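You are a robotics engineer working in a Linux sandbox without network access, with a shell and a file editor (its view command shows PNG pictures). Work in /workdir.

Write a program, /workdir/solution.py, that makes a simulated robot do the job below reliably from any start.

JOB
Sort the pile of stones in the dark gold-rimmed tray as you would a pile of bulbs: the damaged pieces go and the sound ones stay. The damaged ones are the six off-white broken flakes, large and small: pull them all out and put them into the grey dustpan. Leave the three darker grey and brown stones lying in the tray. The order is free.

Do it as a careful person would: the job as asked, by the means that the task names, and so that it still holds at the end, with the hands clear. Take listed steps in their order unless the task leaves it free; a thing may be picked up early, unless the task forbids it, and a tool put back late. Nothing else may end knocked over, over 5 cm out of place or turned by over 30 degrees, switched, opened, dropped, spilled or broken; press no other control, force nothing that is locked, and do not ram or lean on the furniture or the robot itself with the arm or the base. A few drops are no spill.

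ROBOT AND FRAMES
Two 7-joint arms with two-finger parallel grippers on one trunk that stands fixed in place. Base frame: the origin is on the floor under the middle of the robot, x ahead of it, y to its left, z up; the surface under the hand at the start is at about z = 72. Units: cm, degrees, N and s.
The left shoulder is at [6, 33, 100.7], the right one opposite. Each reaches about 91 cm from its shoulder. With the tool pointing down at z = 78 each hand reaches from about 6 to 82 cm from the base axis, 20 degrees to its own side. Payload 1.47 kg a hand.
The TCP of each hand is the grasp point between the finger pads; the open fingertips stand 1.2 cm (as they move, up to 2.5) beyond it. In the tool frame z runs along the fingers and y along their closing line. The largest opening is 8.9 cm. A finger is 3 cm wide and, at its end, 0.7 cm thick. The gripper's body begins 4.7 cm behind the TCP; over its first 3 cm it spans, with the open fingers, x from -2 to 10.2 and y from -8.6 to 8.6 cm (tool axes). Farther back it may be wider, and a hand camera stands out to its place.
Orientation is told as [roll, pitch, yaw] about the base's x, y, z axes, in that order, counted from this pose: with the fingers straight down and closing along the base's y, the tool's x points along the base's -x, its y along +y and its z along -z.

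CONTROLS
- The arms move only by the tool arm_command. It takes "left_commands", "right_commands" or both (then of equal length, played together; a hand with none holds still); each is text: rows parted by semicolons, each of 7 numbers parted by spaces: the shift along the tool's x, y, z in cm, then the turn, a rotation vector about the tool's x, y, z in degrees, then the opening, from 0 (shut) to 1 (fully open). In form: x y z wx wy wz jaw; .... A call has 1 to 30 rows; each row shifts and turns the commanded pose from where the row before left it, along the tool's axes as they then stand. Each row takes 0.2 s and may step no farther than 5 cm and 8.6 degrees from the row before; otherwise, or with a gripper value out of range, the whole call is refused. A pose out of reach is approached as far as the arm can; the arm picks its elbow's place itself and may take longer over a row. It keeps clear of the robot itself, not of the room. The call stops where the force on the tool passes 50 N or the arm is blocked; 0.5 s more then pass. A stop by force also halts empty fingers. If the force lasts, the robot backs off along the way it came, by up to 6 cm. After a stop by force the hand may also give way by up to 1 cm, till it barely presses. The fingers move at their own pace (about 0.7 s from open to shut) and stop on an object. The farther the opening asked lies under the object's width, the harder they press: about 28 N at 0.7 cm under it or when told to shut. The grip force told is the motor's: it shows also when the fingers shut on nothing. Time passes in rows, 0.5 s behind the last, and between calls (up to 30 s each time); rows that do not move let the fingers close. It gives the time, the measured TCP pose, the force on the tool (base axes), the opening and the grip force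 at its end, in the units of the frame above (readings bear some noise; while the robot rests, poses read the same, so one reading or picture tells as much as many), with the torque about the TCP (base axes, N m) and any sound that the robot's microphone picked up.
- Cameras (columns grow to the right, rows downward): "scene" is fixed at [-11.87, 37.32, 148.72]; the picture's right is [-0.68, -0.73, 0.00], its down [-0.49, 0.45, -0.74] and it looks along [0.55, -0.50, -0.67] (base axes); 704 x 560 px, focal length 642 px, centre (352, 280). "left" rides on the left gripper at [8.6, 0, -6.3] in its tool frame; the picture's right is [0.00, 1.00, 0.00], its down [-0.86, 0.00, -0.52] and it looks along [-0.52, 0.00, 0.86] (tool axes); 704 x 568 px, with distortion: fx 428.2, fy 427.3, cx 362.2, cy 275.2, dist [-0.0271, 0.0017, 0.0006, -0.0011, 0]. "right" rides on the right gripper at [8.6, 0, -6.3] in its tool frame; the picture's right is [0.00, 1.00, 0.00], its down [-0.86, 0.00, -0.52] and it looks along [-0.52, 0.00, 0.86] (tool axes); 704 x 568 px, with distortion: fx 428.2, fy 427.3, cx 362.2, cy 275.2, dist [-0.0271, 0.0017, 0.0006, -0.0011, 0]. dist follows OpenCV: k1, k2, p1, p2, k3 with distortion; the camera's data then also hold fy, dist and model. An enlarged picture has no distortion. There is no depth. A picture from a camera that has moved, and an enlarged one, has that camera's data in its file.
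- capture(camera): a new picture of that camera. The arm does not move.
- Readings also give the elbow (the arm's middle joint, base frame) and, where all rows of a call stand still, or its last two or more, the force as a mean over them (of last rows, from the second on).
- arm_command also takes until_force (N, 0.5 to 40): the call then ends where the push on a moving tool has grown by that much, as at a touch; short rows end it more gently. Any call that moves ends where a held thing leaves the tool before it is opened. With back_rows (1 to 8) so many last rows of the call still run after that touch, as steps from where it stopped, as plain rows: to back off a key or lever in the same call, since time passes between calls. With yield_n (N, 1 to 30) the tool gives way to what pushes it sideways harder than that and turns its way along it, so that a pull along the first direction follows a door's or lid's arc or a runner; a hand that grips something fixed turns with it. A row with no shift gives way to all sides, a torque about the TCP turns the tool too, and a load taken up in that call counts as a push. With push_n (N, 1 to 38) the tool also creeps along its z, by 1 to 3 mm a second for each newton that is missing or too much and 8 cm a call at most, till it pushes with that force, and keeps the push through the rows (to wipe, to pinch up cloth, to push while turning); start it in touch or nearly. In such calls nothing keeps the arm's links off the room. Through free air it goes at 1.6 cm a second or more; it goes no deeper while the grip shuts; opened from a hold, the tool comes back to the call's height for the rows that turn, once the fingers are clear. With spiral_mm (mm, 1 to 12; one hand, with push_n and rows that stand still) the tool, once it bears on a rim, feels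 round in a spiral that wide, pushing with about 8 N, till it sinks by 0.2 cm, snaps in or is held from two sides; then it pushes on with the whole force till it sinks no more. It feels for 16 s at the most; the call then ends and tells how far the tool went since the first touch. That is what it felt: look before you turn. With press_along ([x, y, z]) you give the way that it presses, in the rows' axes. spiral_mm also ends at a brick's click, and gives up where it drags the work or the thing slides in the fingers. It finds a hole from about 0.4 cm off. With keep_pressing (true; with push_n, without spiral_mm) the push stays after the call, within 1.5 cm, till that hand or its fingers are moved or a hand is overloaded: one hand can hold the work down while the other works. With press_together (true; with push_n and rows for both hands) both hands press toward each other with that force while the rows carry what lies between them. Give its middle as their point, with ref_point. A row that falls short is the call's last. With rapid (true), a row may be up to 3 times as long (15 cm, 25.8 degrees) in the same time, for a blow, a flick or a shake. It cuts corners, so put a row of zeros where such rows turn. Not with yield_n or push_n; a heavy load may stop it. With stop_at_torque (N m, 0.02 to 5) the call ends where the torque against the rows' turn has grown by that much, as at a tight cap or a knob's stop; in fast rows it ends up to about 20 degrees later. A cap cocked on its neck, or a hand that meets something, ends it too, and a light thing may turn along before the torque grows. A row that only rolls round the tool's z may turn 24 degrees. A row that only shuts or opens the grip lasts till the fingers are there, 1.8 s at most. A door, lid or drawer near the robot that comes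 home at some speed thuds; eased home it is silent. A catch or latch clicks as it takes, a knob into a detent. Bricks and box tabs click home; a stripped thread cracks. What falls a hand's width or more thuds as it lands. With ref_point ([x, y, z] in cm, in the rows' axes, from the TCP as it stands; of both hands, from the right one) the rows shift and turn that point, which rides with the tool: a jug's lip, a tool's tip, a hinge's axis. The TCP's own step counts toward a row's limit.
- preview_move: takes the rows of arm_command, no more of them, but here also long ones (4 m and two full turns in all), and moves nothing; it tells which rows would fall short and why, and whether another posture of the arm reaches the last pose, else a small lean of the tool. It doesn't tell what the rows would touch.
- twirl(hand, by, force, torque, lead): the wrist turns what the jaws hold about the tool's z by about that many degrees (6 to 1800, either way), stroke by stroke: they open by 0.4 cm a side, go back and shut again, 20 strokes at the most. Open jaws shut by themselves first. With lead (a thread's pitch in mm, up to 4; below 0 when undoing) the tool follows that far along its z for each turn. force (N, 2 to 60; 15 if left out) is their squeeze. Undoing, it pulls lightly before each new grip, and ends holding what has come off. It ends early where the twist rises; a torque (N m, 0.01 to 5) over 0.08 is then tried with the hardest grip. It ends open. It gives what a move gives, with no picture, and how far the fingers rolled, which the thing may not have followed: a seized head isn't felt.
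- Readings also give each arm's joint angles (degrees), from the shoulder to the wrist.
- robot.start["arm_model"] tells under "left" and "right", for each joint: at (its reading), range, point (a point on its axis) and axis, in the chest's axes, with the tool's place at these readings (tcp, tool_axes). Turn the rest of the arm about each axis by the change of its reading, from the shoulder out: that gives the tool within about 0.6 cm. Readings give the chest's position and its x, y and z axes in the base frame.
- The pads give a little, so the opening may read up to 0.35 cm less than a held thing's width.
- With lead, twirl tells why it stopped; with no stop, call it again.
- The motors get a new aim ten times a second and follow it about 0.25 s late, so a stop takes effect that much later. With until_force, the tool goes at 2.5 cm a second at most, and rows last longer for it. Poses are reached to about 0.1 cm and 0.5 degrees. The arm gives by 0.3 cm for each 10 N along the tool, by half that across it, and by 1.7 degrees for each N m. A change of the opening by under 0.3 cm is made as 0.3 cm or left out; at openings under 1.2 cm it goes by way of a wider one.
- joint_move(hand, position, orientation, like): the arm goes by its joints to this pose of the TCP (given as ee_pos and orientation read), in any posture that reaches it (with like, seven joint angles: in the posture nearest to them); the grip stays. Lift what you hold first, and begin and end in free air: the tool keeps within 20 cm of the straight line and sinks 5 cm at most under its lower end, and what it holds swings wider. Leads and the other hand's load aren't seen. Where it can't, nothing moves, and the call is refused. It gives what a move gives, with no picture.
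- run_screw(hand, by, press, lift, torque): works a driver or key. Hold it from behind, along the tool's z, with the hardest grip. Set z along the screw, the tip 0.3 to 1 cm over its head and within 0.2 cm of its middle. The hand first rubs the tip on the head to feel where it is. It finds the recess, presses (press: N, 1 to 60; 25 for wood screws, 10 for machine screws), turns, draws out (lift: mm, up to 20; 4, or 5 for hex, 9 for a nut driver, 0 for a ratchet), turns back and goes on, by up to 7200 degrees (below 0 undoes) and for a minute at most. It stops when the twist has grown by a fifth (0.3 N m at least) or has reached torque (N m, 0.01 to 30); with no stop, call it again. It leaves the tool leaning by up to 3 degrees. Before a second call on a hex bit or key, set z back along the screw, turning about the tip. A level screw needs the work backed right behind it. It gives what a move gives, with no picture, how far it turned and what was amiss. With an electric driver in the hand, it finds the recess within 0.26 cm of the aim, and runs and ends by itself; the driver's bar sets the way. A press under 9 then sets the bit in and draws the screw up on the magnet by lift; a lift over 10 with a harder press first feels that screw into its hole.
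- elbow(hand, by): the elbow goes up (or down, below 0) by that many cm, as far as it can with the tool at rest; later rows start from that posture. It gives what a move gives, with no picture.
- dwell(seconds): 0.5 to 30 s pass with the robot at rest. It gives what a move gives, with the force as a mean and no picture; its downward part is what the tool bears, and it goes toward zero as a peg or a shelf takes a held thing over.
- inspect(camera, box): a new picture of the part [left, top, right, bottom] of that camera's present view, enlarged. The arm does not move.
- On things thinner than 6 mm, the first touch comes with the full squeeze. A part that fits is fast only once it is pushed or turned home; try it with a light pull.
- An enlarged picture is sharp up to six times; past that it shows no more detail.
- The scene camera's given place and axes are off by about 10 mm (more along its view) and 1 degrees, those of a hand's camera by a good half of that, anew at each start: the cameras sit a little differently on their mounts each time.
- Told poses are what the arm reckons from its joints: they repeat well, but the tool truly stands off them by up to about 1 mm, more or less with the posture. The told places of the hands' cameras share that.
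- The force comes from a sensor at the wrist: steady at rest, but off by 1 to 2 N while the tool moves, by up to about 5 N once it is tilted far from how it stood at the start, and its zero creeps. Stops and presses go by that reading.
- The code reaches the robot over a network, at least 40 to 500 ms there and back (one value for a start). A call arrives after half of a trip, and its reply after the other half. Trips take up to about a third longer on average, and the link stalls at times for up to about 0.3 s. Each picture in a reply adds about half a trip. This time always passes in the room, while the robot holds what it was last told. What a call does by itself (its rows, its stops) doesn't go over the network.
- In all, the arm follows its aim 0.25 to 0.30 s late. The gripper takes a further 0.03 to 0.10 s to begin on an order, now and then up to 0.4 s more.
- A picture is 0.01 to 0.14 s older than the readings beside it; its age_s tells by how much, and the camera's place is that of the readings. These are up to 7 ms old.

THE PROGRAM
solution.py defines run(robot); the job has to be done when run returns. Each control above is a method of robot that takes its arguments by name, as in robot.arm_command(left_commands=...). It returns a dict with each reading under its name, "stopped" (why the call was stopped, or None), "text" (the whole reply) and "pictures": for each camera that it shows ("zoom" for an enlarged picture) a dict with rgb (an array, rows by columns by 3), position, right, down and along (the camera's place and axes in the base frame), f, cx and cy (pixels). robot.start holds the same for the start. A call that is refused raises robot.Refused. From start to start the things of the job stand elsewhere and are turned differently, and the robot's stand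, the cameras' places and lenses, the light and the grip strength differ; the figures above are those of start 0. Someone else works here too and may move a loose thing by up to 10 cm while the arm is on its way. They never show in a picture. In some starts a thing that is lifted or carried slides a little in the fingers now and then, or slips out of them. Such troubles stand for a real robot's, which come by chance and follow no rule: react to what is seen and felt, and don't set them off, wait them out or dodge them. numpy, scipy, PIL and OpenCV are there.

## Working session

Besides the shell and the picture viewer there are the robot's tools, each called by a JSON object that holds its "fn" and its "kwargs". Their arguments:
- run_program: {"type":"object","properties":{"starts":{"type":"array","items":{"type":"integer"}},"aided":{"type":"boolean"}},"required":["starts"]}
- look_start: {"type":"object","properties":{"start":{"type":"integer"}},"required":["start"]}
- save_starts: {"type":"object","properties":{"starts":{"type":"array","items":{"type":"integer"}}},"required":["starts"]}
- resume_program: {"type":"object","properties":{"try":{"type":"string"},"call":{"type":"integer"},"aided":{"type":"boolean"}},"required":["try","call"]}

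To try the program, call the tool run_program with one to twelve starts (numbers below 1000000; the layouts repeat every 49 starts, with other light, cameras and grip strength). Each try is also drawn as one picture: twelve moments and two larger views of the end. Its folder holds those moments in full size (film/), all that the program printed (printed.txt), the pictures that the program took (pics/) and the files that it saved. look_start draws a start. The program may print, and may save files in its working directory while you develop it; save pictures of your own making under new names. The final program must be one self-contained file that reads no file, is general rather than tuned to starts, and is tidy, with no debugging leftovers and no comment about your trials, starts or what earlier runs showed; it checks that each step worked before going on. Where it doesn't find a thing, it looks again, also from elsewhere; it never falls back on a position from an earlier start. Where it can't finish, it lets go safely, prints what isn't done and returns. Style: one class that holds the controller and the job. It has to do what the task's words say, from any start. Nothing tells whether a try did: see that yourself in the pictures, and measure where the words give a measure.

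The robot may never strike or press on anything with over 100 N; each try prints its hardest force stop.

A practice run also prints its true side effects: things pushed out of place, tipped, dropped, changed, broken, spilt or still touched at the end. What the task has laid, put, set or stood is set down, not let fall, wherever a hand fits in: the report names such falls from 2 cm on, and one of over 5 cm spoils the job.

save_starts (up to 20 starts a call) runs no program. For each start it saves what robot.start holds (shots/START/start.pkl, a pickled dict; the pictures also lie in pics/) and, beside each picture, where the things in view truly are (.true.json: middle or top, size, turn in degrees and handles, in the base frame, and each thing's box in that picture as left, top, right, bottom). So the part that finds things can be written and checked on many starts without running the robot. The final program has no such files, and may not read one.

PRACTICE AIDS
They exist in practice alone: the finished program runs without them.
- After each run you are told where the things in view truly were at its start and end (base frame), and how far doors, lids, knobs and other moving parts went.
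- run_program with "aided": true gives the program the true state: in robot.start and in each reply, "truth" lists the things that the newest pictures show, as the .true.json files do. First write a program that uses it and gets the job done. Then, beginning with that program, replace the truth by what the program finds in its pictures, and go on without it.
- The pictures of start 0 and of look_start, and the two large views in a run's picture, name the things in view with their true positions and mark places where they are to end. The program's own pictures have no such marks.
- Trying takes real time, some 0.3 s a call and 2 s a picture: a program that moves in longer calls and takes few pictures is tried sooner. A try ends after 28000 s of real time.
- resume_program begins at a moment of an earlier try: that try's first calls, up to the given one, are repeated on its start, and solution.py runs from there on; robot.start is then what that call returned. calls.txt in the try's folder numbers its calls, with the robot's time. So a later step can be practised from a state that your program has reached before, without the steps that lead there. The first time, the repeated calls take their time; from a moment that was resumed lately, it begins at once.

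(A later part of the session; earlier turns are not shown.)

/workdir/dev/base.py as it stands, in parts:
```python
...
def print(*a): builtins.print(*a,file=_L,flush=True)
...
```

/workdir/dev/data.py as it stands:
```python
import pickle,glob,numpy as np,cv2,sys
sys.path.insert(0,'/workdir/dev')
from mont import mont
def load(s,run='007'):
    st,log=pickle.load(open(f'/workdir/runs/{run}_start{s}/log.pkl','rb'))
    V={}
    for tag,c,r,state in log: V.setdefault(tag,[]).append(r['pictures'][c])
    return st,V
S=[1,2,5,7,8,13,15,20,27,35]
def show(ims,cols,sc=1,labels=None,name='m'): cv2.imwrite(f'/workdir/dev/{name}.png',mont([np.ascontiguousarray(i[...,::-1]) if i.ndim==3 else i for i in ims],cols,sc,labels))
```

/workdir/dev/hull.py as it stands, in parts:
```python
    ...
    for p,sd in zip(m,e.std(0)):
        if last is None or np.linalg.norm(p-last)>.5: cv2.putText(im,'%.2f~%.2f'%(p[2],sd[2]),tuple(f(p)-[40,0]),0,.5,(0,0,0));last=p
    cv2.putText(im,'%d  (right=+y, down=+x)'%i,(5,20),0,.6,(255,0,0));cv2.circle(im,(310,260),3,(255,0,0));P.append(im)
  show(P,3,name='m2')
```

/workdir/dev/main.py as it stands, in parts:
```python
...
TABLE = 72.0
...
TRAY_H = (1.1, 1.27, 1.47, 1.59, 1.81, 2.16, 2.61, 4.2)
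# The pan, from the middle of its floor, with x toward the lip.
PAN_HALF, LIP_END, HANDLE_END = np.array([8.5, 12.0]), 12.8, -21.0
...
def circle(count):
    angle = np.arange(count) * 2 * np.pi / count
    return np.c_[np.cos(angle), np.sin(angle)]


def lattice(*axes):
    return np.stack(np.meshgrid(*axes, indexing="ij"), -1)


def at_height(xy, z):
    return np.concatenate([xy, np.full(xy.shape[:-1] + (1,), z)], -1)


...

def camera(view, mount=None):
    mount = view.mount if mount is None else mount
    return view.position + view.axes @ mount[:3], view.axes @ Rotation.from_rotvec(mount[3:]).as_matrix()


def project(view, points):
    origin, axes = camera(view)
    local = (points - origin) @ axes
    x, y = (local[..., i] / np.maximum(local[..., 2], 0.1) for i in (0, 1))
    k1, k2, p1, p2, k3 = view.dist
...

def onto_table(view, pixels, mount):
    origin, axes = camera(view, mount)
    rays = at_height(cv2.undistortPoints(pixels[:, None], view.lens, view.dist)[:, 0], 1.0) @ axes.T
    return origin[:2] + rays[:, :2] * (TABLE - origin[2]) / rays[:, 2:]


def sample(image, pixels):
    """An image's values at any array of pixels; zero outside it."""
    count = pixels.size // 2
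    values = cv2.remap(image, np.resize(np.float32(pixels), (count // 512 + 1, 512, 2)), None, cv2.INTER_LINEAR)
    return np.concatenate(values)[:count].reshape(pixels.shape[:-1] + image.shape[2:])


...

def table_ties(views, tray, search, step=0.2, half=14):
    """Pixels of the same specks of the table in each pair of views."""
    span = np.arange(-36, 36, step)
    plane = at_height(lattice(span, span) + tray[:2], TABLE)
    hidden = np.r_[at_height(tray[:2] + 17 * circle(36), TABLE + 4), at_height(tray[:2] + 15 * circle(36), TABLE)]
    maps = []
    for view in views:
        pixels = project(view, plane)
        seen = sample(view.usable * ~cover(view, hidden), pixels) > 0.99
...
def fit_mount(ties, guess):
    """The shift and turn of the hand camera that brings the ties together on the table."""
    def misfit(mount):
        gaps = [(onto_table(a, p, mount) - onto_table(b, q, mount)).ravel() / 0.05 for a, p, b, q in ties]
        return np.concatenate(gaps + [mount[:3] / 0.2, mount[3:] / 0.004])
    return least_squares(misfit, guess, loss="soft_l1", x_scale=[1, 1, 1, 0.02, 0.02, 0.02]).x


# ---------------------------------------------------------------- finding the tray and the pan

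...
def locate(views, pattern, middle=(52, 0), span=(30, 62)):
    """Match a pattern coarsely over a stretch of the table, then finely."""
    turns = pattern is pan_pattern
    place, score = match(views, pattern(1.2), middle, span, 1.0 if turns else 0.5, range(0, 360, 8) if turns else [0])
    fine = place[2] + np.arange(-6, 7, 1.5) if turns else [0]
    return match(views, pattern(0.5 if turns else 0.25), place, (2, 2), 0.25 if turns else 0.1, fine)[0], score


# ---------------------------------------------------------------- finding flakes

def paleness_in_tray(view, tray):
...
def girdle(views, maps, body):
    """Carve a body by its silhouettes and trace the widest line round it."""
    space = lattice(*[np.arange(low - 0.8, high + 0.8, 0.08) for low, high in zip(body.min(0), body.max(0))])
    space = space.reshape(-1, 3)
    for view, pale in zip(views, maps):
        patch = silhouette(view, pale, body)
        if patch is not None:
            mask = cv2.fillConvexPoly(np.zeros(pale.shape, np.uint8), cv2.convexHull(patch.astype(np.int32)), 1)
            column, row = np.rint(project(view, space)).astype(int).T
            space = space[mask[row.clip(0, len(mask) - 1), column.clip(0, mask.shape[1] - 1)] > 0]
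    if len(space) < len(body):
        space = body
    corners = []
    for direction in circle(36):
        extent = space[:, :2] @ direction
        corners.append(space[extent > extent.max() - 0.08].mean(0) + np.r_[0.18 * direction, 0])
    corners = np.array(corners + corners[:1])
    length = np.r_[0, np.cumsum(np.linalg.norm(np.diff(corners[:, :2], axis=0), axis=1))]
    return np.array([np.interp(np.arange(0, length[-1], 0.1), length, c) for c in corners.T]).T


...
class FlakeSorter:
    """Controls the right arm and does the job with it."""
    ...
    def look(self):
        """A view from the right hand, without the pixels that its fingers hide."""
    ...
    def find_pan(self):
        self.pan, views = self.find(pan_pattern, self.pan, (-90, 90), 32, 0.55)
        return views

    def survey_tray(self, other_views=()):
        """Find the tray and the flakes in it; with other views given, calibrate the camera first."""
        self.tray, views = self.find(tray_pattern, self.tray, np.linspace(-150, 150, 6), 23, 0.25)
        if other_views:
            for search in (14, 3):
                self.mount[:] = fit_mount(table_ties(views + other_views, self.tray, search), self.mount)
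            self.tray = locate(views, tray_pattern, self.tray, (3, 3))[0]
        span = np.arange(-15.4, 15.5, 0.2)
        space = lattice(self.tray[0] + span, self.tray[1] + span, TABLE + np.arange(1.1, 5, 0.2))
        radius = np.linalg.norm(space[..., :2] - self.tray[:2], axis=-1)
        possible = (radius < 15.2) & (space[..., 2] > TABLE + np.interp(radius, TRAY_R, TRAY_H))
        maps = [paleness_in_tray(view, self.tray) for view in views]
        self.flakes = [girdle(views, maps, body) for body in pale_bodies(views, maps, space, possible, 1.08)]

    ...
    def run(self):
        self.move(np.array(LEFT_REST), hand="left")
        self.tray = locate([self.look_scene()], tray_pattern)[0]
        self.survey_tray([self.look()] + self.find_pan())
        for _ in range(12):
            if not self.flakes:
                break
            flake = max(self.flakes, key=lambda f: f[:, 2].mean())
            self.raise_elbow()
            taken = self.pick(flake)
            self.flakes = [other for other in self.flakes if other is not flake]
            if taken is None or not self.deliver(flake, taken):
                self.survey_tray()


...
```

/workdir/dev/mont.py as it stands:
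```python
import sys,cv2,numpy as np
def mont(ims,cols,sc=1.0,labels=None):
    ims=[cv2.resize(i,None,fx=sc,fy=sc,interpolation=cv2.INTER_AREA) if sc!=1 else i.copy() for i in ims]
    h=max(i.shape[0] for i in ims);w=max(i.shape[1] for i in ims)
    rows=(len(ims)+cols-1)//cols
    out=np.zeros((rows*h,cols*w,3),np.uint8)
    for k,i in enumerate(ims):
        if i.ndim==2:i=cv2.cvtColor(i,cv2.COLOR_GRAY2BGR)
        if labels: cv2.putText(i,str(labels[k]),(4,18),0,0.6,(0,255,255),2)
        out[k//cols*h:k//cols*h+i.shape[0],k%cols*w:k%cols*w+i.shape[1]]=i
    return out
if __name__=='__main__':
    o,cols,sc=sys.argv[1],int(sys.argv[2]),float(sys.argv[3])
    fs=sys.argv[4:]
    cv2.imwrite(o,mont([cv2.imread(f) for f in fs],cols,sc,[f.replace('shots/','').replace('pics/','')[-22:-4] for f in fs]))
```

View /workdir/dev/m.png

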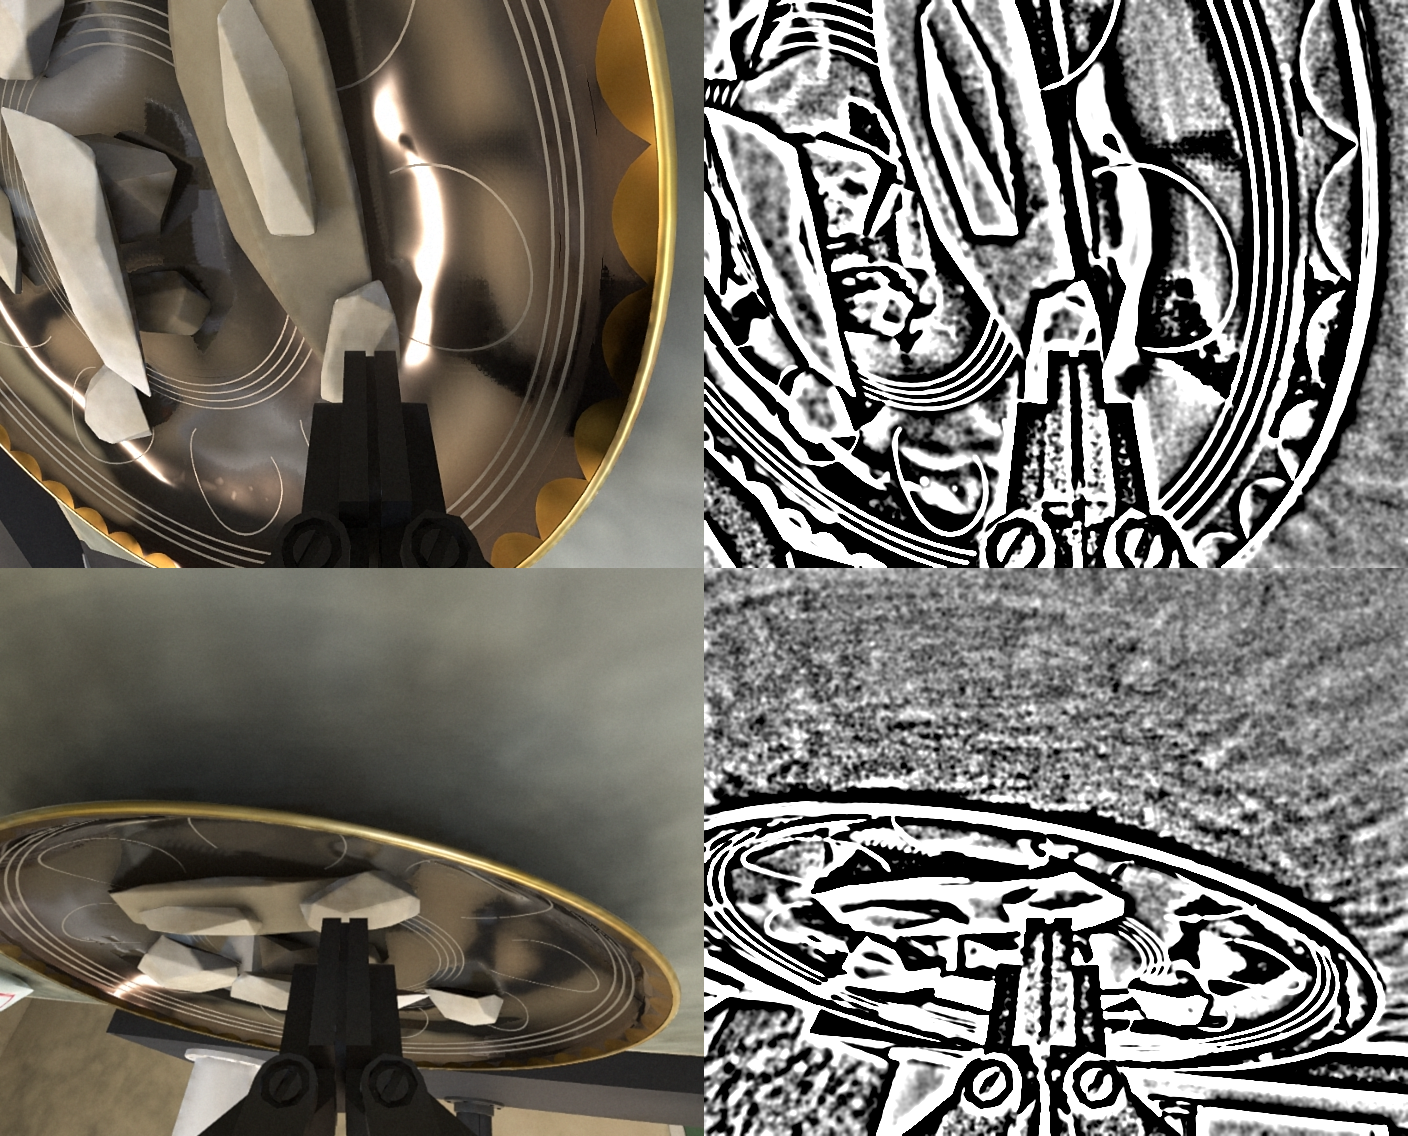

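```bash
cd /workdir/dev && cat > rep.py <<'E'
import pickle,glob,re,cv2,numpy as np,time,sys
from types import SimpleNamespace
import main as M
from data import show
np.set_printoptions(suppress=True,precision=2,linewidth=220)
FL=np.array([[9.1,-3.9,74.3],[8.1,2.9,75.2],[0,-.6,75.5],[-1.9,9.2,74.2],[-8.9,1.8,73.7],[-4.6,-8,74]])
def view(d,n,mount=None):
    v=SimpleNamespace(**pickle.load(open(f'{d}/v{int(n):03d}.pkl','rb')))
    v.rgb=cv2.imdecode(v.rgb,1).astype(np.float32);v.usable=cv2.imdecode(v.usable,0).astype(np.float32)
    if mount is not None:v.mount=mount
    return v
def rounds(d): return [[int(x) for x in re.findall(r'v(\d+)',l)] for l in open(d+'/log.txt') if '= look_round' in l]
def dirs(p): return sorted(glob.glob('/workdir/runs/'+p+'*'))
def snap(c): return np.array([45+5*round((c[0]-45)/5),8+5*round((c[1]-8)/5)],float)
E
cat > t6.py <<'E'
from rep import *
ims=[];prof=[]
for d in dirs('009'):
    R=rounds(d);mount=np.zeros(6);pv=[view(d,n,mount) for n in [3]+R[0]];tv=[view(d,n,mount) for n in R[1]]
    tr=M.locate(tv,M.tray_pattern,tv[0].tray,(8,8))[0];c=snap(tr)
    for search in(14,3):mount[:]=M.fit_mount(M.table_ties(tv+pv,tr,search),mount)
    out=[];zz=[]
    for v in tv:
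        sp=np.arange(-8,8.001,.04);G=M.at_height(M.lattice(sp,sp)+c,73.1);im=M.sample(v.rgb,M.project(v,G))
        g=np.log(im.mean(2)+10);h=(cv2.GaussianBlur(g,(0,0),1)-cv2.GaussianBlur(g,(0,0),3)).clip(-.02,.02)
        r=np.linalg.norm(M.lattice(sp,sp),axis=-1)
        best=max((np.abs(np.diff((np.bincount((r/.04).astype(int).ravel(),np.roll(h,(-i,-j),(0,1)).ravel())[130:180]))).sum(),i,j) for i in range(-7,8) for j in range(-7,8))
        e=np.array(best[1:])*.04;out.append(e);t=(c-v.position[:2])/(v.position[2]-73.1);zz.append(np.c_[np.eye(2),t])
        prof.append(np.bincount(np.rint(r/.04).astype(int).ravel(),np.roll(h,(-best[1],-best[2]),(0,1)).ravel())[130:180])
        if d[-3:] in('103','100'):ims.append(np.uint8(im))
    sol=np.linalg.lstsq(np.concatenate(zz),np.concatenate(out),rcond=None)[0]
    print(d[-3:],np.array(out).ravel(),'xyz',sol,'rms',(np.concatenate(zz)@sol-np.concatenate(out)).std().round(3))
print(np.c_[np.arange(130,180)*.04,np.mean(prof,0)].T)
show(ims,6,.7)
E
python t6.py
```

```text
100 [-0.12 -0.12  0.   -0.12  0.08  0.   -0.04  0.12 -0.12  0.04 -0.16  0.  ] xyz [-0.07 -0.01 -0.23] rms 0.024
101 [ 0.04 -0.08  0.08 -0.12  0.12 -0.12  0.12  0.    0.12  0.    0.04 -0.04] xyz [ 0.08 -0.06 -0.07] rms 0.037
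102 [ 0.12 -0.24  0.16 -0.24  0.12 -0.2   0.08 -0.16  0.12 -0.16  0.04 -0.2 ] xyz [ 0.11 -0.19 -0.08] rms 0.023
103 [ 0.04  0.    0.12 -0.04  0.16  0.    0.08  0.08 -0.28  0.08  0.   -0.12] xyz [ 0.06 -0.01 -0.23] rms 0.081
106 [-0.08  0.   -0.08  0.04 -0.08 -0.16 -0.12  0.08 -0.08 -0.04 -0.16  0.  ] xyz [-0.1  -0.01 -0.02] rms 0.057
109 [-0.04 -0.2   0.04 -0.2   0.08 -0.12  0.04 -0.08  0.   -0.08 -0.04 -0.12] xyz [ 0.01 -0.13 -0.13] rms 0.021
[[  5.2    5.24   5.28   5.32   5.36   5.4    5.44   5.48   5.52   5.56   5.6    5.64   5.68   5.72   5.76   5.8    5.84   5.88   5.92   5.96   6.     6.04   6.08   6.12   6.16   6.2    6.24   6.28   6.32   6.36   6.4
    6.44   6.48   6.52   6.56   6.6    6.64   6.68   6.72   6.76   6.8    6.84   6.88   6.92   6.96   7.     7.04   7.08   7.12   7.16]
 [  1.01   1.01   0.89   0.82   0.63   0.35   0.08  -0.11  -0.22  -0.22  -0.25  -0.09   0.1    0.26   0.4    0.53   0.57   0.54   0.4    0.16  -0.07  -0.35  -0.65  -1.26  -1.98  -3.09  -4.83  -6.7   -8.45  -9.07  -8.28
   -2.87   6.01  11.31  12.28  12.87   9.89  -0.3   -8.47 -11.06 -11.25  -8.21   1.69   9.59  11.98  12.21   9.4   -0.31  -7.85  -9.74]]
```

View /workdir/dev/m.png

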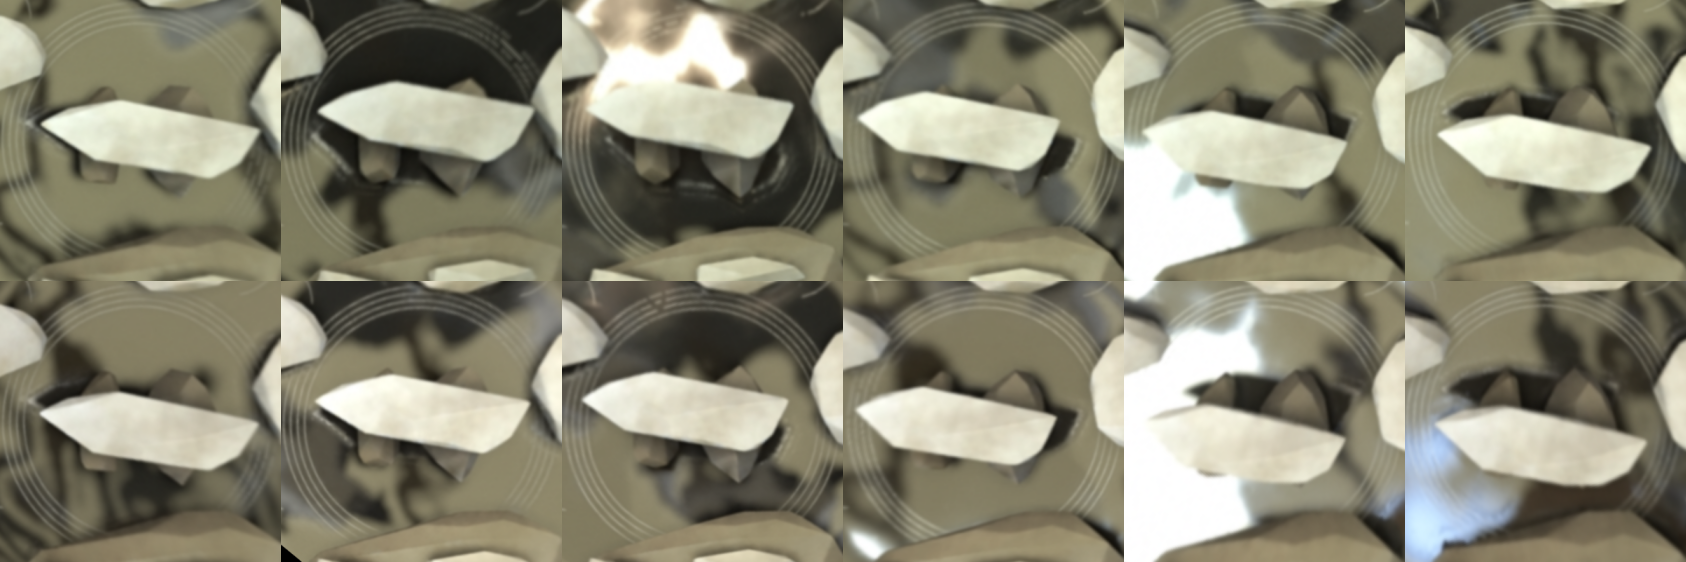

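```bash
cd /workdir/dev && python - <<'E'
s=open('main.py').read()
a=s.index('def onto_table');b=s.index('def sample')
s=s[:a]+s[b:]
a=s.index('def table_ties');b=s.index('# ---------------------------------------------------------------- finding the tray')
s=s[:a]+s[b:]
s=s.replace('''def camera(view, mount=None):
    mount = view.mount if mount is None else mount
    return view.position + view.axes @ mount[:3], view.axes @ Rotation.from_rotvec(mount[3:]).as_matrix()


def project(view, points):
    origin, axes = camera(view)
    local = (points - origin) @ axes
''','''def project(view, points, mount=None):
    mount = view.mount if mount is None else mount
    local = ((points - view.position) @ view.axes - mount[:3]) @ Rotation.from_rotvec(mount[3:]).as_matrix()
''')
s=s.replace('''# ---------------------------------------------------------------- finding flakes
''','''def floor_rings(view, tray, step=0.05):
    """Pixels of twelve points on the outermost of the rings painted on the tray's floor."""
    span = np.arange(-220, 221) * step
    grey = np.log(sample(view.rgb.mean(2), project(view, at_height(lattice(span, span) + tray[:2], TRAY_FLOOR))) + 10)
    lines = (cv2.GaussianBlur(grey, (0, 0), 1) - cv2.GaussianBlur(grey, (0, 0), 2.5)).clip(-0.02, 0.02)
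    radius = np.linalg.norm(lattice(span[50:-50], span[50:-50]), axis=-1)
    fits = []
    for scale in np.arange(0.95, 1.05, 0.004):
        phase = (RING_RADIUS - radius / scale) / RING_SPACING
        rings = np.cos(2 * np.pi * phase) * (np.abs(phase - 1.5) < 2)
        _, score, _, (j, i) = cv2.minMaxLoc(cv2.matchTemplate(lines, np.float32(rings), cv2.TM_CCORR))
        fits.append((score, scale, (i - 50) * step, (j - 50) * step))
    _, scale, *shift = max(fits)
    return project(view, at_height(tray[:2] + shift + scale * RING_RADIUS * circle(12), TRAY_FLOOR))


def calibrate(views, tray):
    """The camera's mount correction and the tray's middle with which all views agree on the rings."""
    seen = [floor_rings(view, tray) for view in views]

    def misfit(x):
        ring = at_height(x[6:] + RING_RADIUS * circle(12), TRAY_FLOOR)
        errors = [(project(view, ring, x[:6]) - pixels).ravel() for view, pixels in zip(views, seen)]
        return np.concatenate(errors + [x[:3] / 0.4, x[3:6] / 0.007])

    best = least_squares(misfit, np.r_[np.zeros(6), tray[:2]], loss="soft_l1", x_scale="jac").x
    return best[:6], best[6:]


# ---------------------------------------------------------------- finding flakes
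''')
s=s.replace('''# The pan, from''','''TRAY_FLOOR = TABLE + TRAY_H[0]
RING_RADIUS, RING_SPACING = 7.79, 0.41
# The pan, from''')
s=s.replace('''    def survey_tray(self, other_views=()):
        """Find the tray and the flakes in it; with other views given, calibrate the camera first."""''','''    def survey_tray(self):
        """Find the tray, calibrate the hand's camera on it, and measure the flakes in it."""''')
a=s.index('        if other_views:');b=s.index('        span = np.arange(-15.4')
s=s[:a]+"        self.mount[:], self.tray[:2] = calibrate(views, self.tray)\n"+s[b:]
s=s.replace('''        extent = space[:, :2] @ direction
        corners.append(space[extent > extent.max() - 0.08].mean(0) + np.r_[0.18 * direction, 0])
''','''        extent = space[:, :2] @ direction
        slanted = extent + space[:, 2] * min(0.25, (sights @ direction).max() - 0.15)
        corner = space[extent > extent.max() - 0.06, :2].mean(0) + 0.12 * direction
        corners.append(np.r_[corner, space[slanted > slanted.max() - 0.06, 2].mean()])
''').replace('''    corners = []
''','''    sights = np.array([body.mean(0) - view.position for view in views])
    sights = -sights[:, :2] / sights[:, 2:]
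    corners = []
''')
s=s.replace("self.survey_tray([self.look()] + self.find_pan())","self.find_pan()\n        self.survey_tray()")
open('main.py','w').write(s)
E
cat > t7.py <<'E'
from rep import *
import matplotlib
E
python t7.py 2>&1 | tail -1
cat > t7.py <<'E'
from rep import *
F={i:[] for i in range(6)};JJ=[]
for d in dirs('009'):
    R=rounds(d);J=M.FlakeSorter(SimpleNamespace(start=None));tv=[view(d,n,J.mount) for n in R[1]]
    tr=M.locate(tv,M.tray_pattern,tv[0].tray,(8,8))[0];c=snap(tr);J.find=lambda *a:(tr,tv);t=time.process_time()
    J.survey_tray();e=[np.abs(M.floor_rings(v,J.tray)-M.project(v,M.at_height(J.tray[:2]+7.79*M.circle(12),73.1))).max() for v in tv]
    print(d[-3:],J.tray[:2]-c,J.mount*[1,1,1,57,57,57],np.array(e),len(J.flakes),'%.1f'%(time.process_time()-t))
    for f in J.flakes:
        f=f-np.r_[J.tray[:2],0];F[np.linalg.norm(FL[:,:2]-f.mean(0)[:2],axis=1).argmin()].append(f)
    JJ.append((J.tray,J.flakes))
pickle.dump(JJ,open('JJ.pkl','wb'))
P=[]
for i in range(6):
    im=np.full((460,560,3),255,np.uint8);k=40 if i==2 else 80 if i<2 else 56
    g=lambda p:np.round((p[...,[1,0]]-FL[i,[1,0]])*k+[280,230]).astype(np.int32)
    for f in F[i]:cv2.polylines(im,[g(f)],1,(0,0,255))
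    for p in F[i][0][::(20 if i==2 else 12 if i<2 else 16)]:
        z=[f[np.linalg.norm((f-p)[:,:2],axis=1).argmin(),2] for f in F[i]];cv2.putText(im,'%.2f~%.2f'%(np.mean(z),np.std(z)),tuple(g(p)-[40,0]),0,.45,(0,0,0))
    cv2.putText(im,'%d  (right=+y, down=+x)'%i,(5,20),0,.6,(255,0,0));cv2.circle(im,(280,230),3,(255,0,0));P.append(im)
show(P,3)
E
python t7.py
```

```text
ModuleNotFoundError: No module named 'matplotlib'
100 [-0.06  0.  ] [-0.63 -0.06  0.81 -0.06 -0.07 -0.02] [0.63 0.23 0.23 0.95 0.7  0.26] 6 4.5
101 [ 0.1  -0.06] [ 0.33 -0.38  0.39  0.07  0.05  0.01] [0.92 0.24 0.86 0.62 0.25 0.26] 6 4.8
102 [ 0.11 -0.19] [ 0.07 -0.21  0.65 -0.14 -0.02 -0.01] [0.58 0.23 0.26 0.28 1.22 0.61] 6 4.9
103 [ 0.05 -0.01] [ 0.01  0.23 -0.63 -0.23  0.31  0.12] [1.4  0.28 0.28 0.24 0.21 0.86] 6 4.8
106 [-0.12  0.05] [-0.56 -0.18  0.53  0.15 -0.08 -0.03] [0.24 0.83 0.93 1.03 1.84 0.25] 6 4.2
109 [ 0.   -0.13] [ 0.01  0.6  -0.69 -0.1  -0.04 -0.01] [0.23 0.23 0.23 0.24 1.16 0.61] 6 4.9
```

View /workdir/dev/m.png

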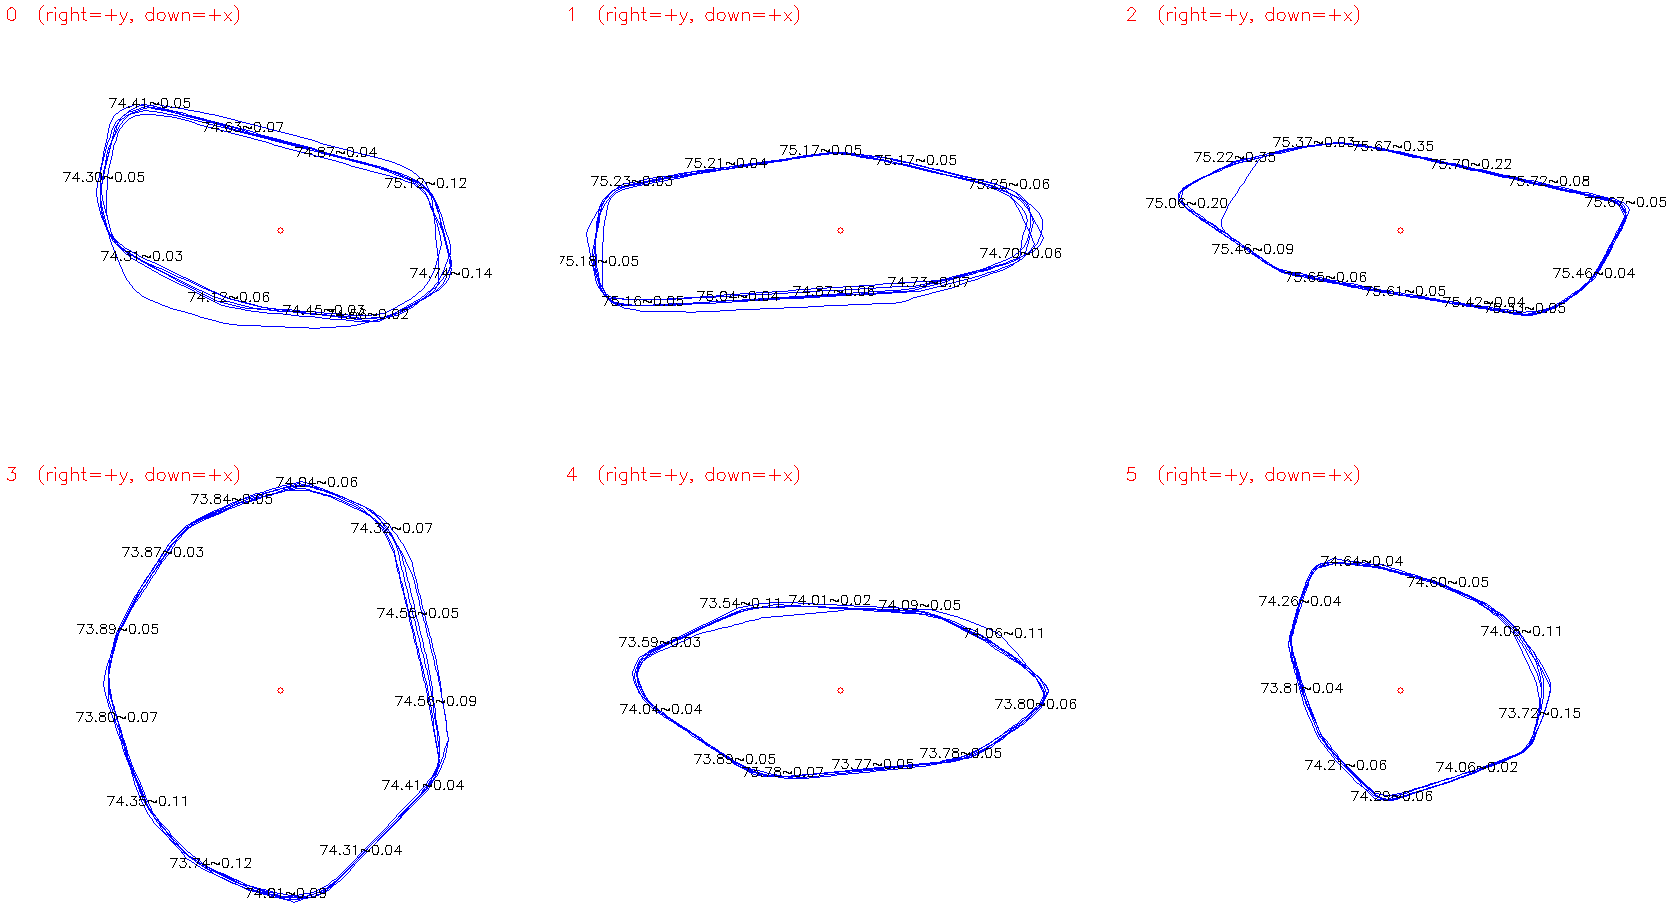

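```bash
cd /workdir/dev && cat > t8.py <<'E'
from rep import *
ims=[]
def rel(view,tray):
    around = M.at_height(np.array([tray[:2] + radius * M.circle(90) for radius in (18, 19, 20, 21)]), 76)
    pixels = M.project(view, around)
    return view.rgb/np.median(M.sample(view.rgb, pixels)[M.sample(view.usable, pixels) > 0.99],0)
for d,k in [(d,1) for d in dirs('009')[:6:2]]+[(d,-1) for d in dirs('009')[:6:2]]:
    R=rounds(d);J=M.FlakeSorter(SimpleNamespace(start=None));tv=[view(d,n,J.mount) for n in R[k]]
    tr=M.locate(tv,M.tray_pattern,tv[0].tray,(8,8))[0];J.mount[:],tr[:2]=M.calibrate(tv,tr)
    sp=np.arange(-14,14,.1);G=M.lattice(tr[0]+sp,tr[1]+sp,np.arange(73.3,75.7,.15))
    P=[M.project(v,G) for v in tv]
    L=np.array([np.where(M.sample(v.usable,p)[...,None]>.99,np.log(M.sample(np.float32(rel(v,tr)),p)+.08),np.nan) for v,p in zip(tv,P)])
    g=L[...,1];e=np.nanmax(g,0)-np.nanmin(g,0);ch=L[...,0]-L[...,2];e2=np.nanmax(ch,0)-np.nanmin(ch,0)
    e=cv2.GaussianBlur(np.float32(e+2*e2),(0,0),1);k=e.argmin(2)
    col=np.exp(np.take_along_axis(np.nanmin(L,0),k[...,None,None],2)[:,:,0])
    ims+=[np.uint8((col*130).clip(0,255)),cv2.applyColorMap(np.uint8((e.min(2)*400).clip(0,255)),cv2.COLORMAP_JET)[...,::-1]]
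show(ims,4,1.4)
E
python t8.py
```

```text
(no output)
```

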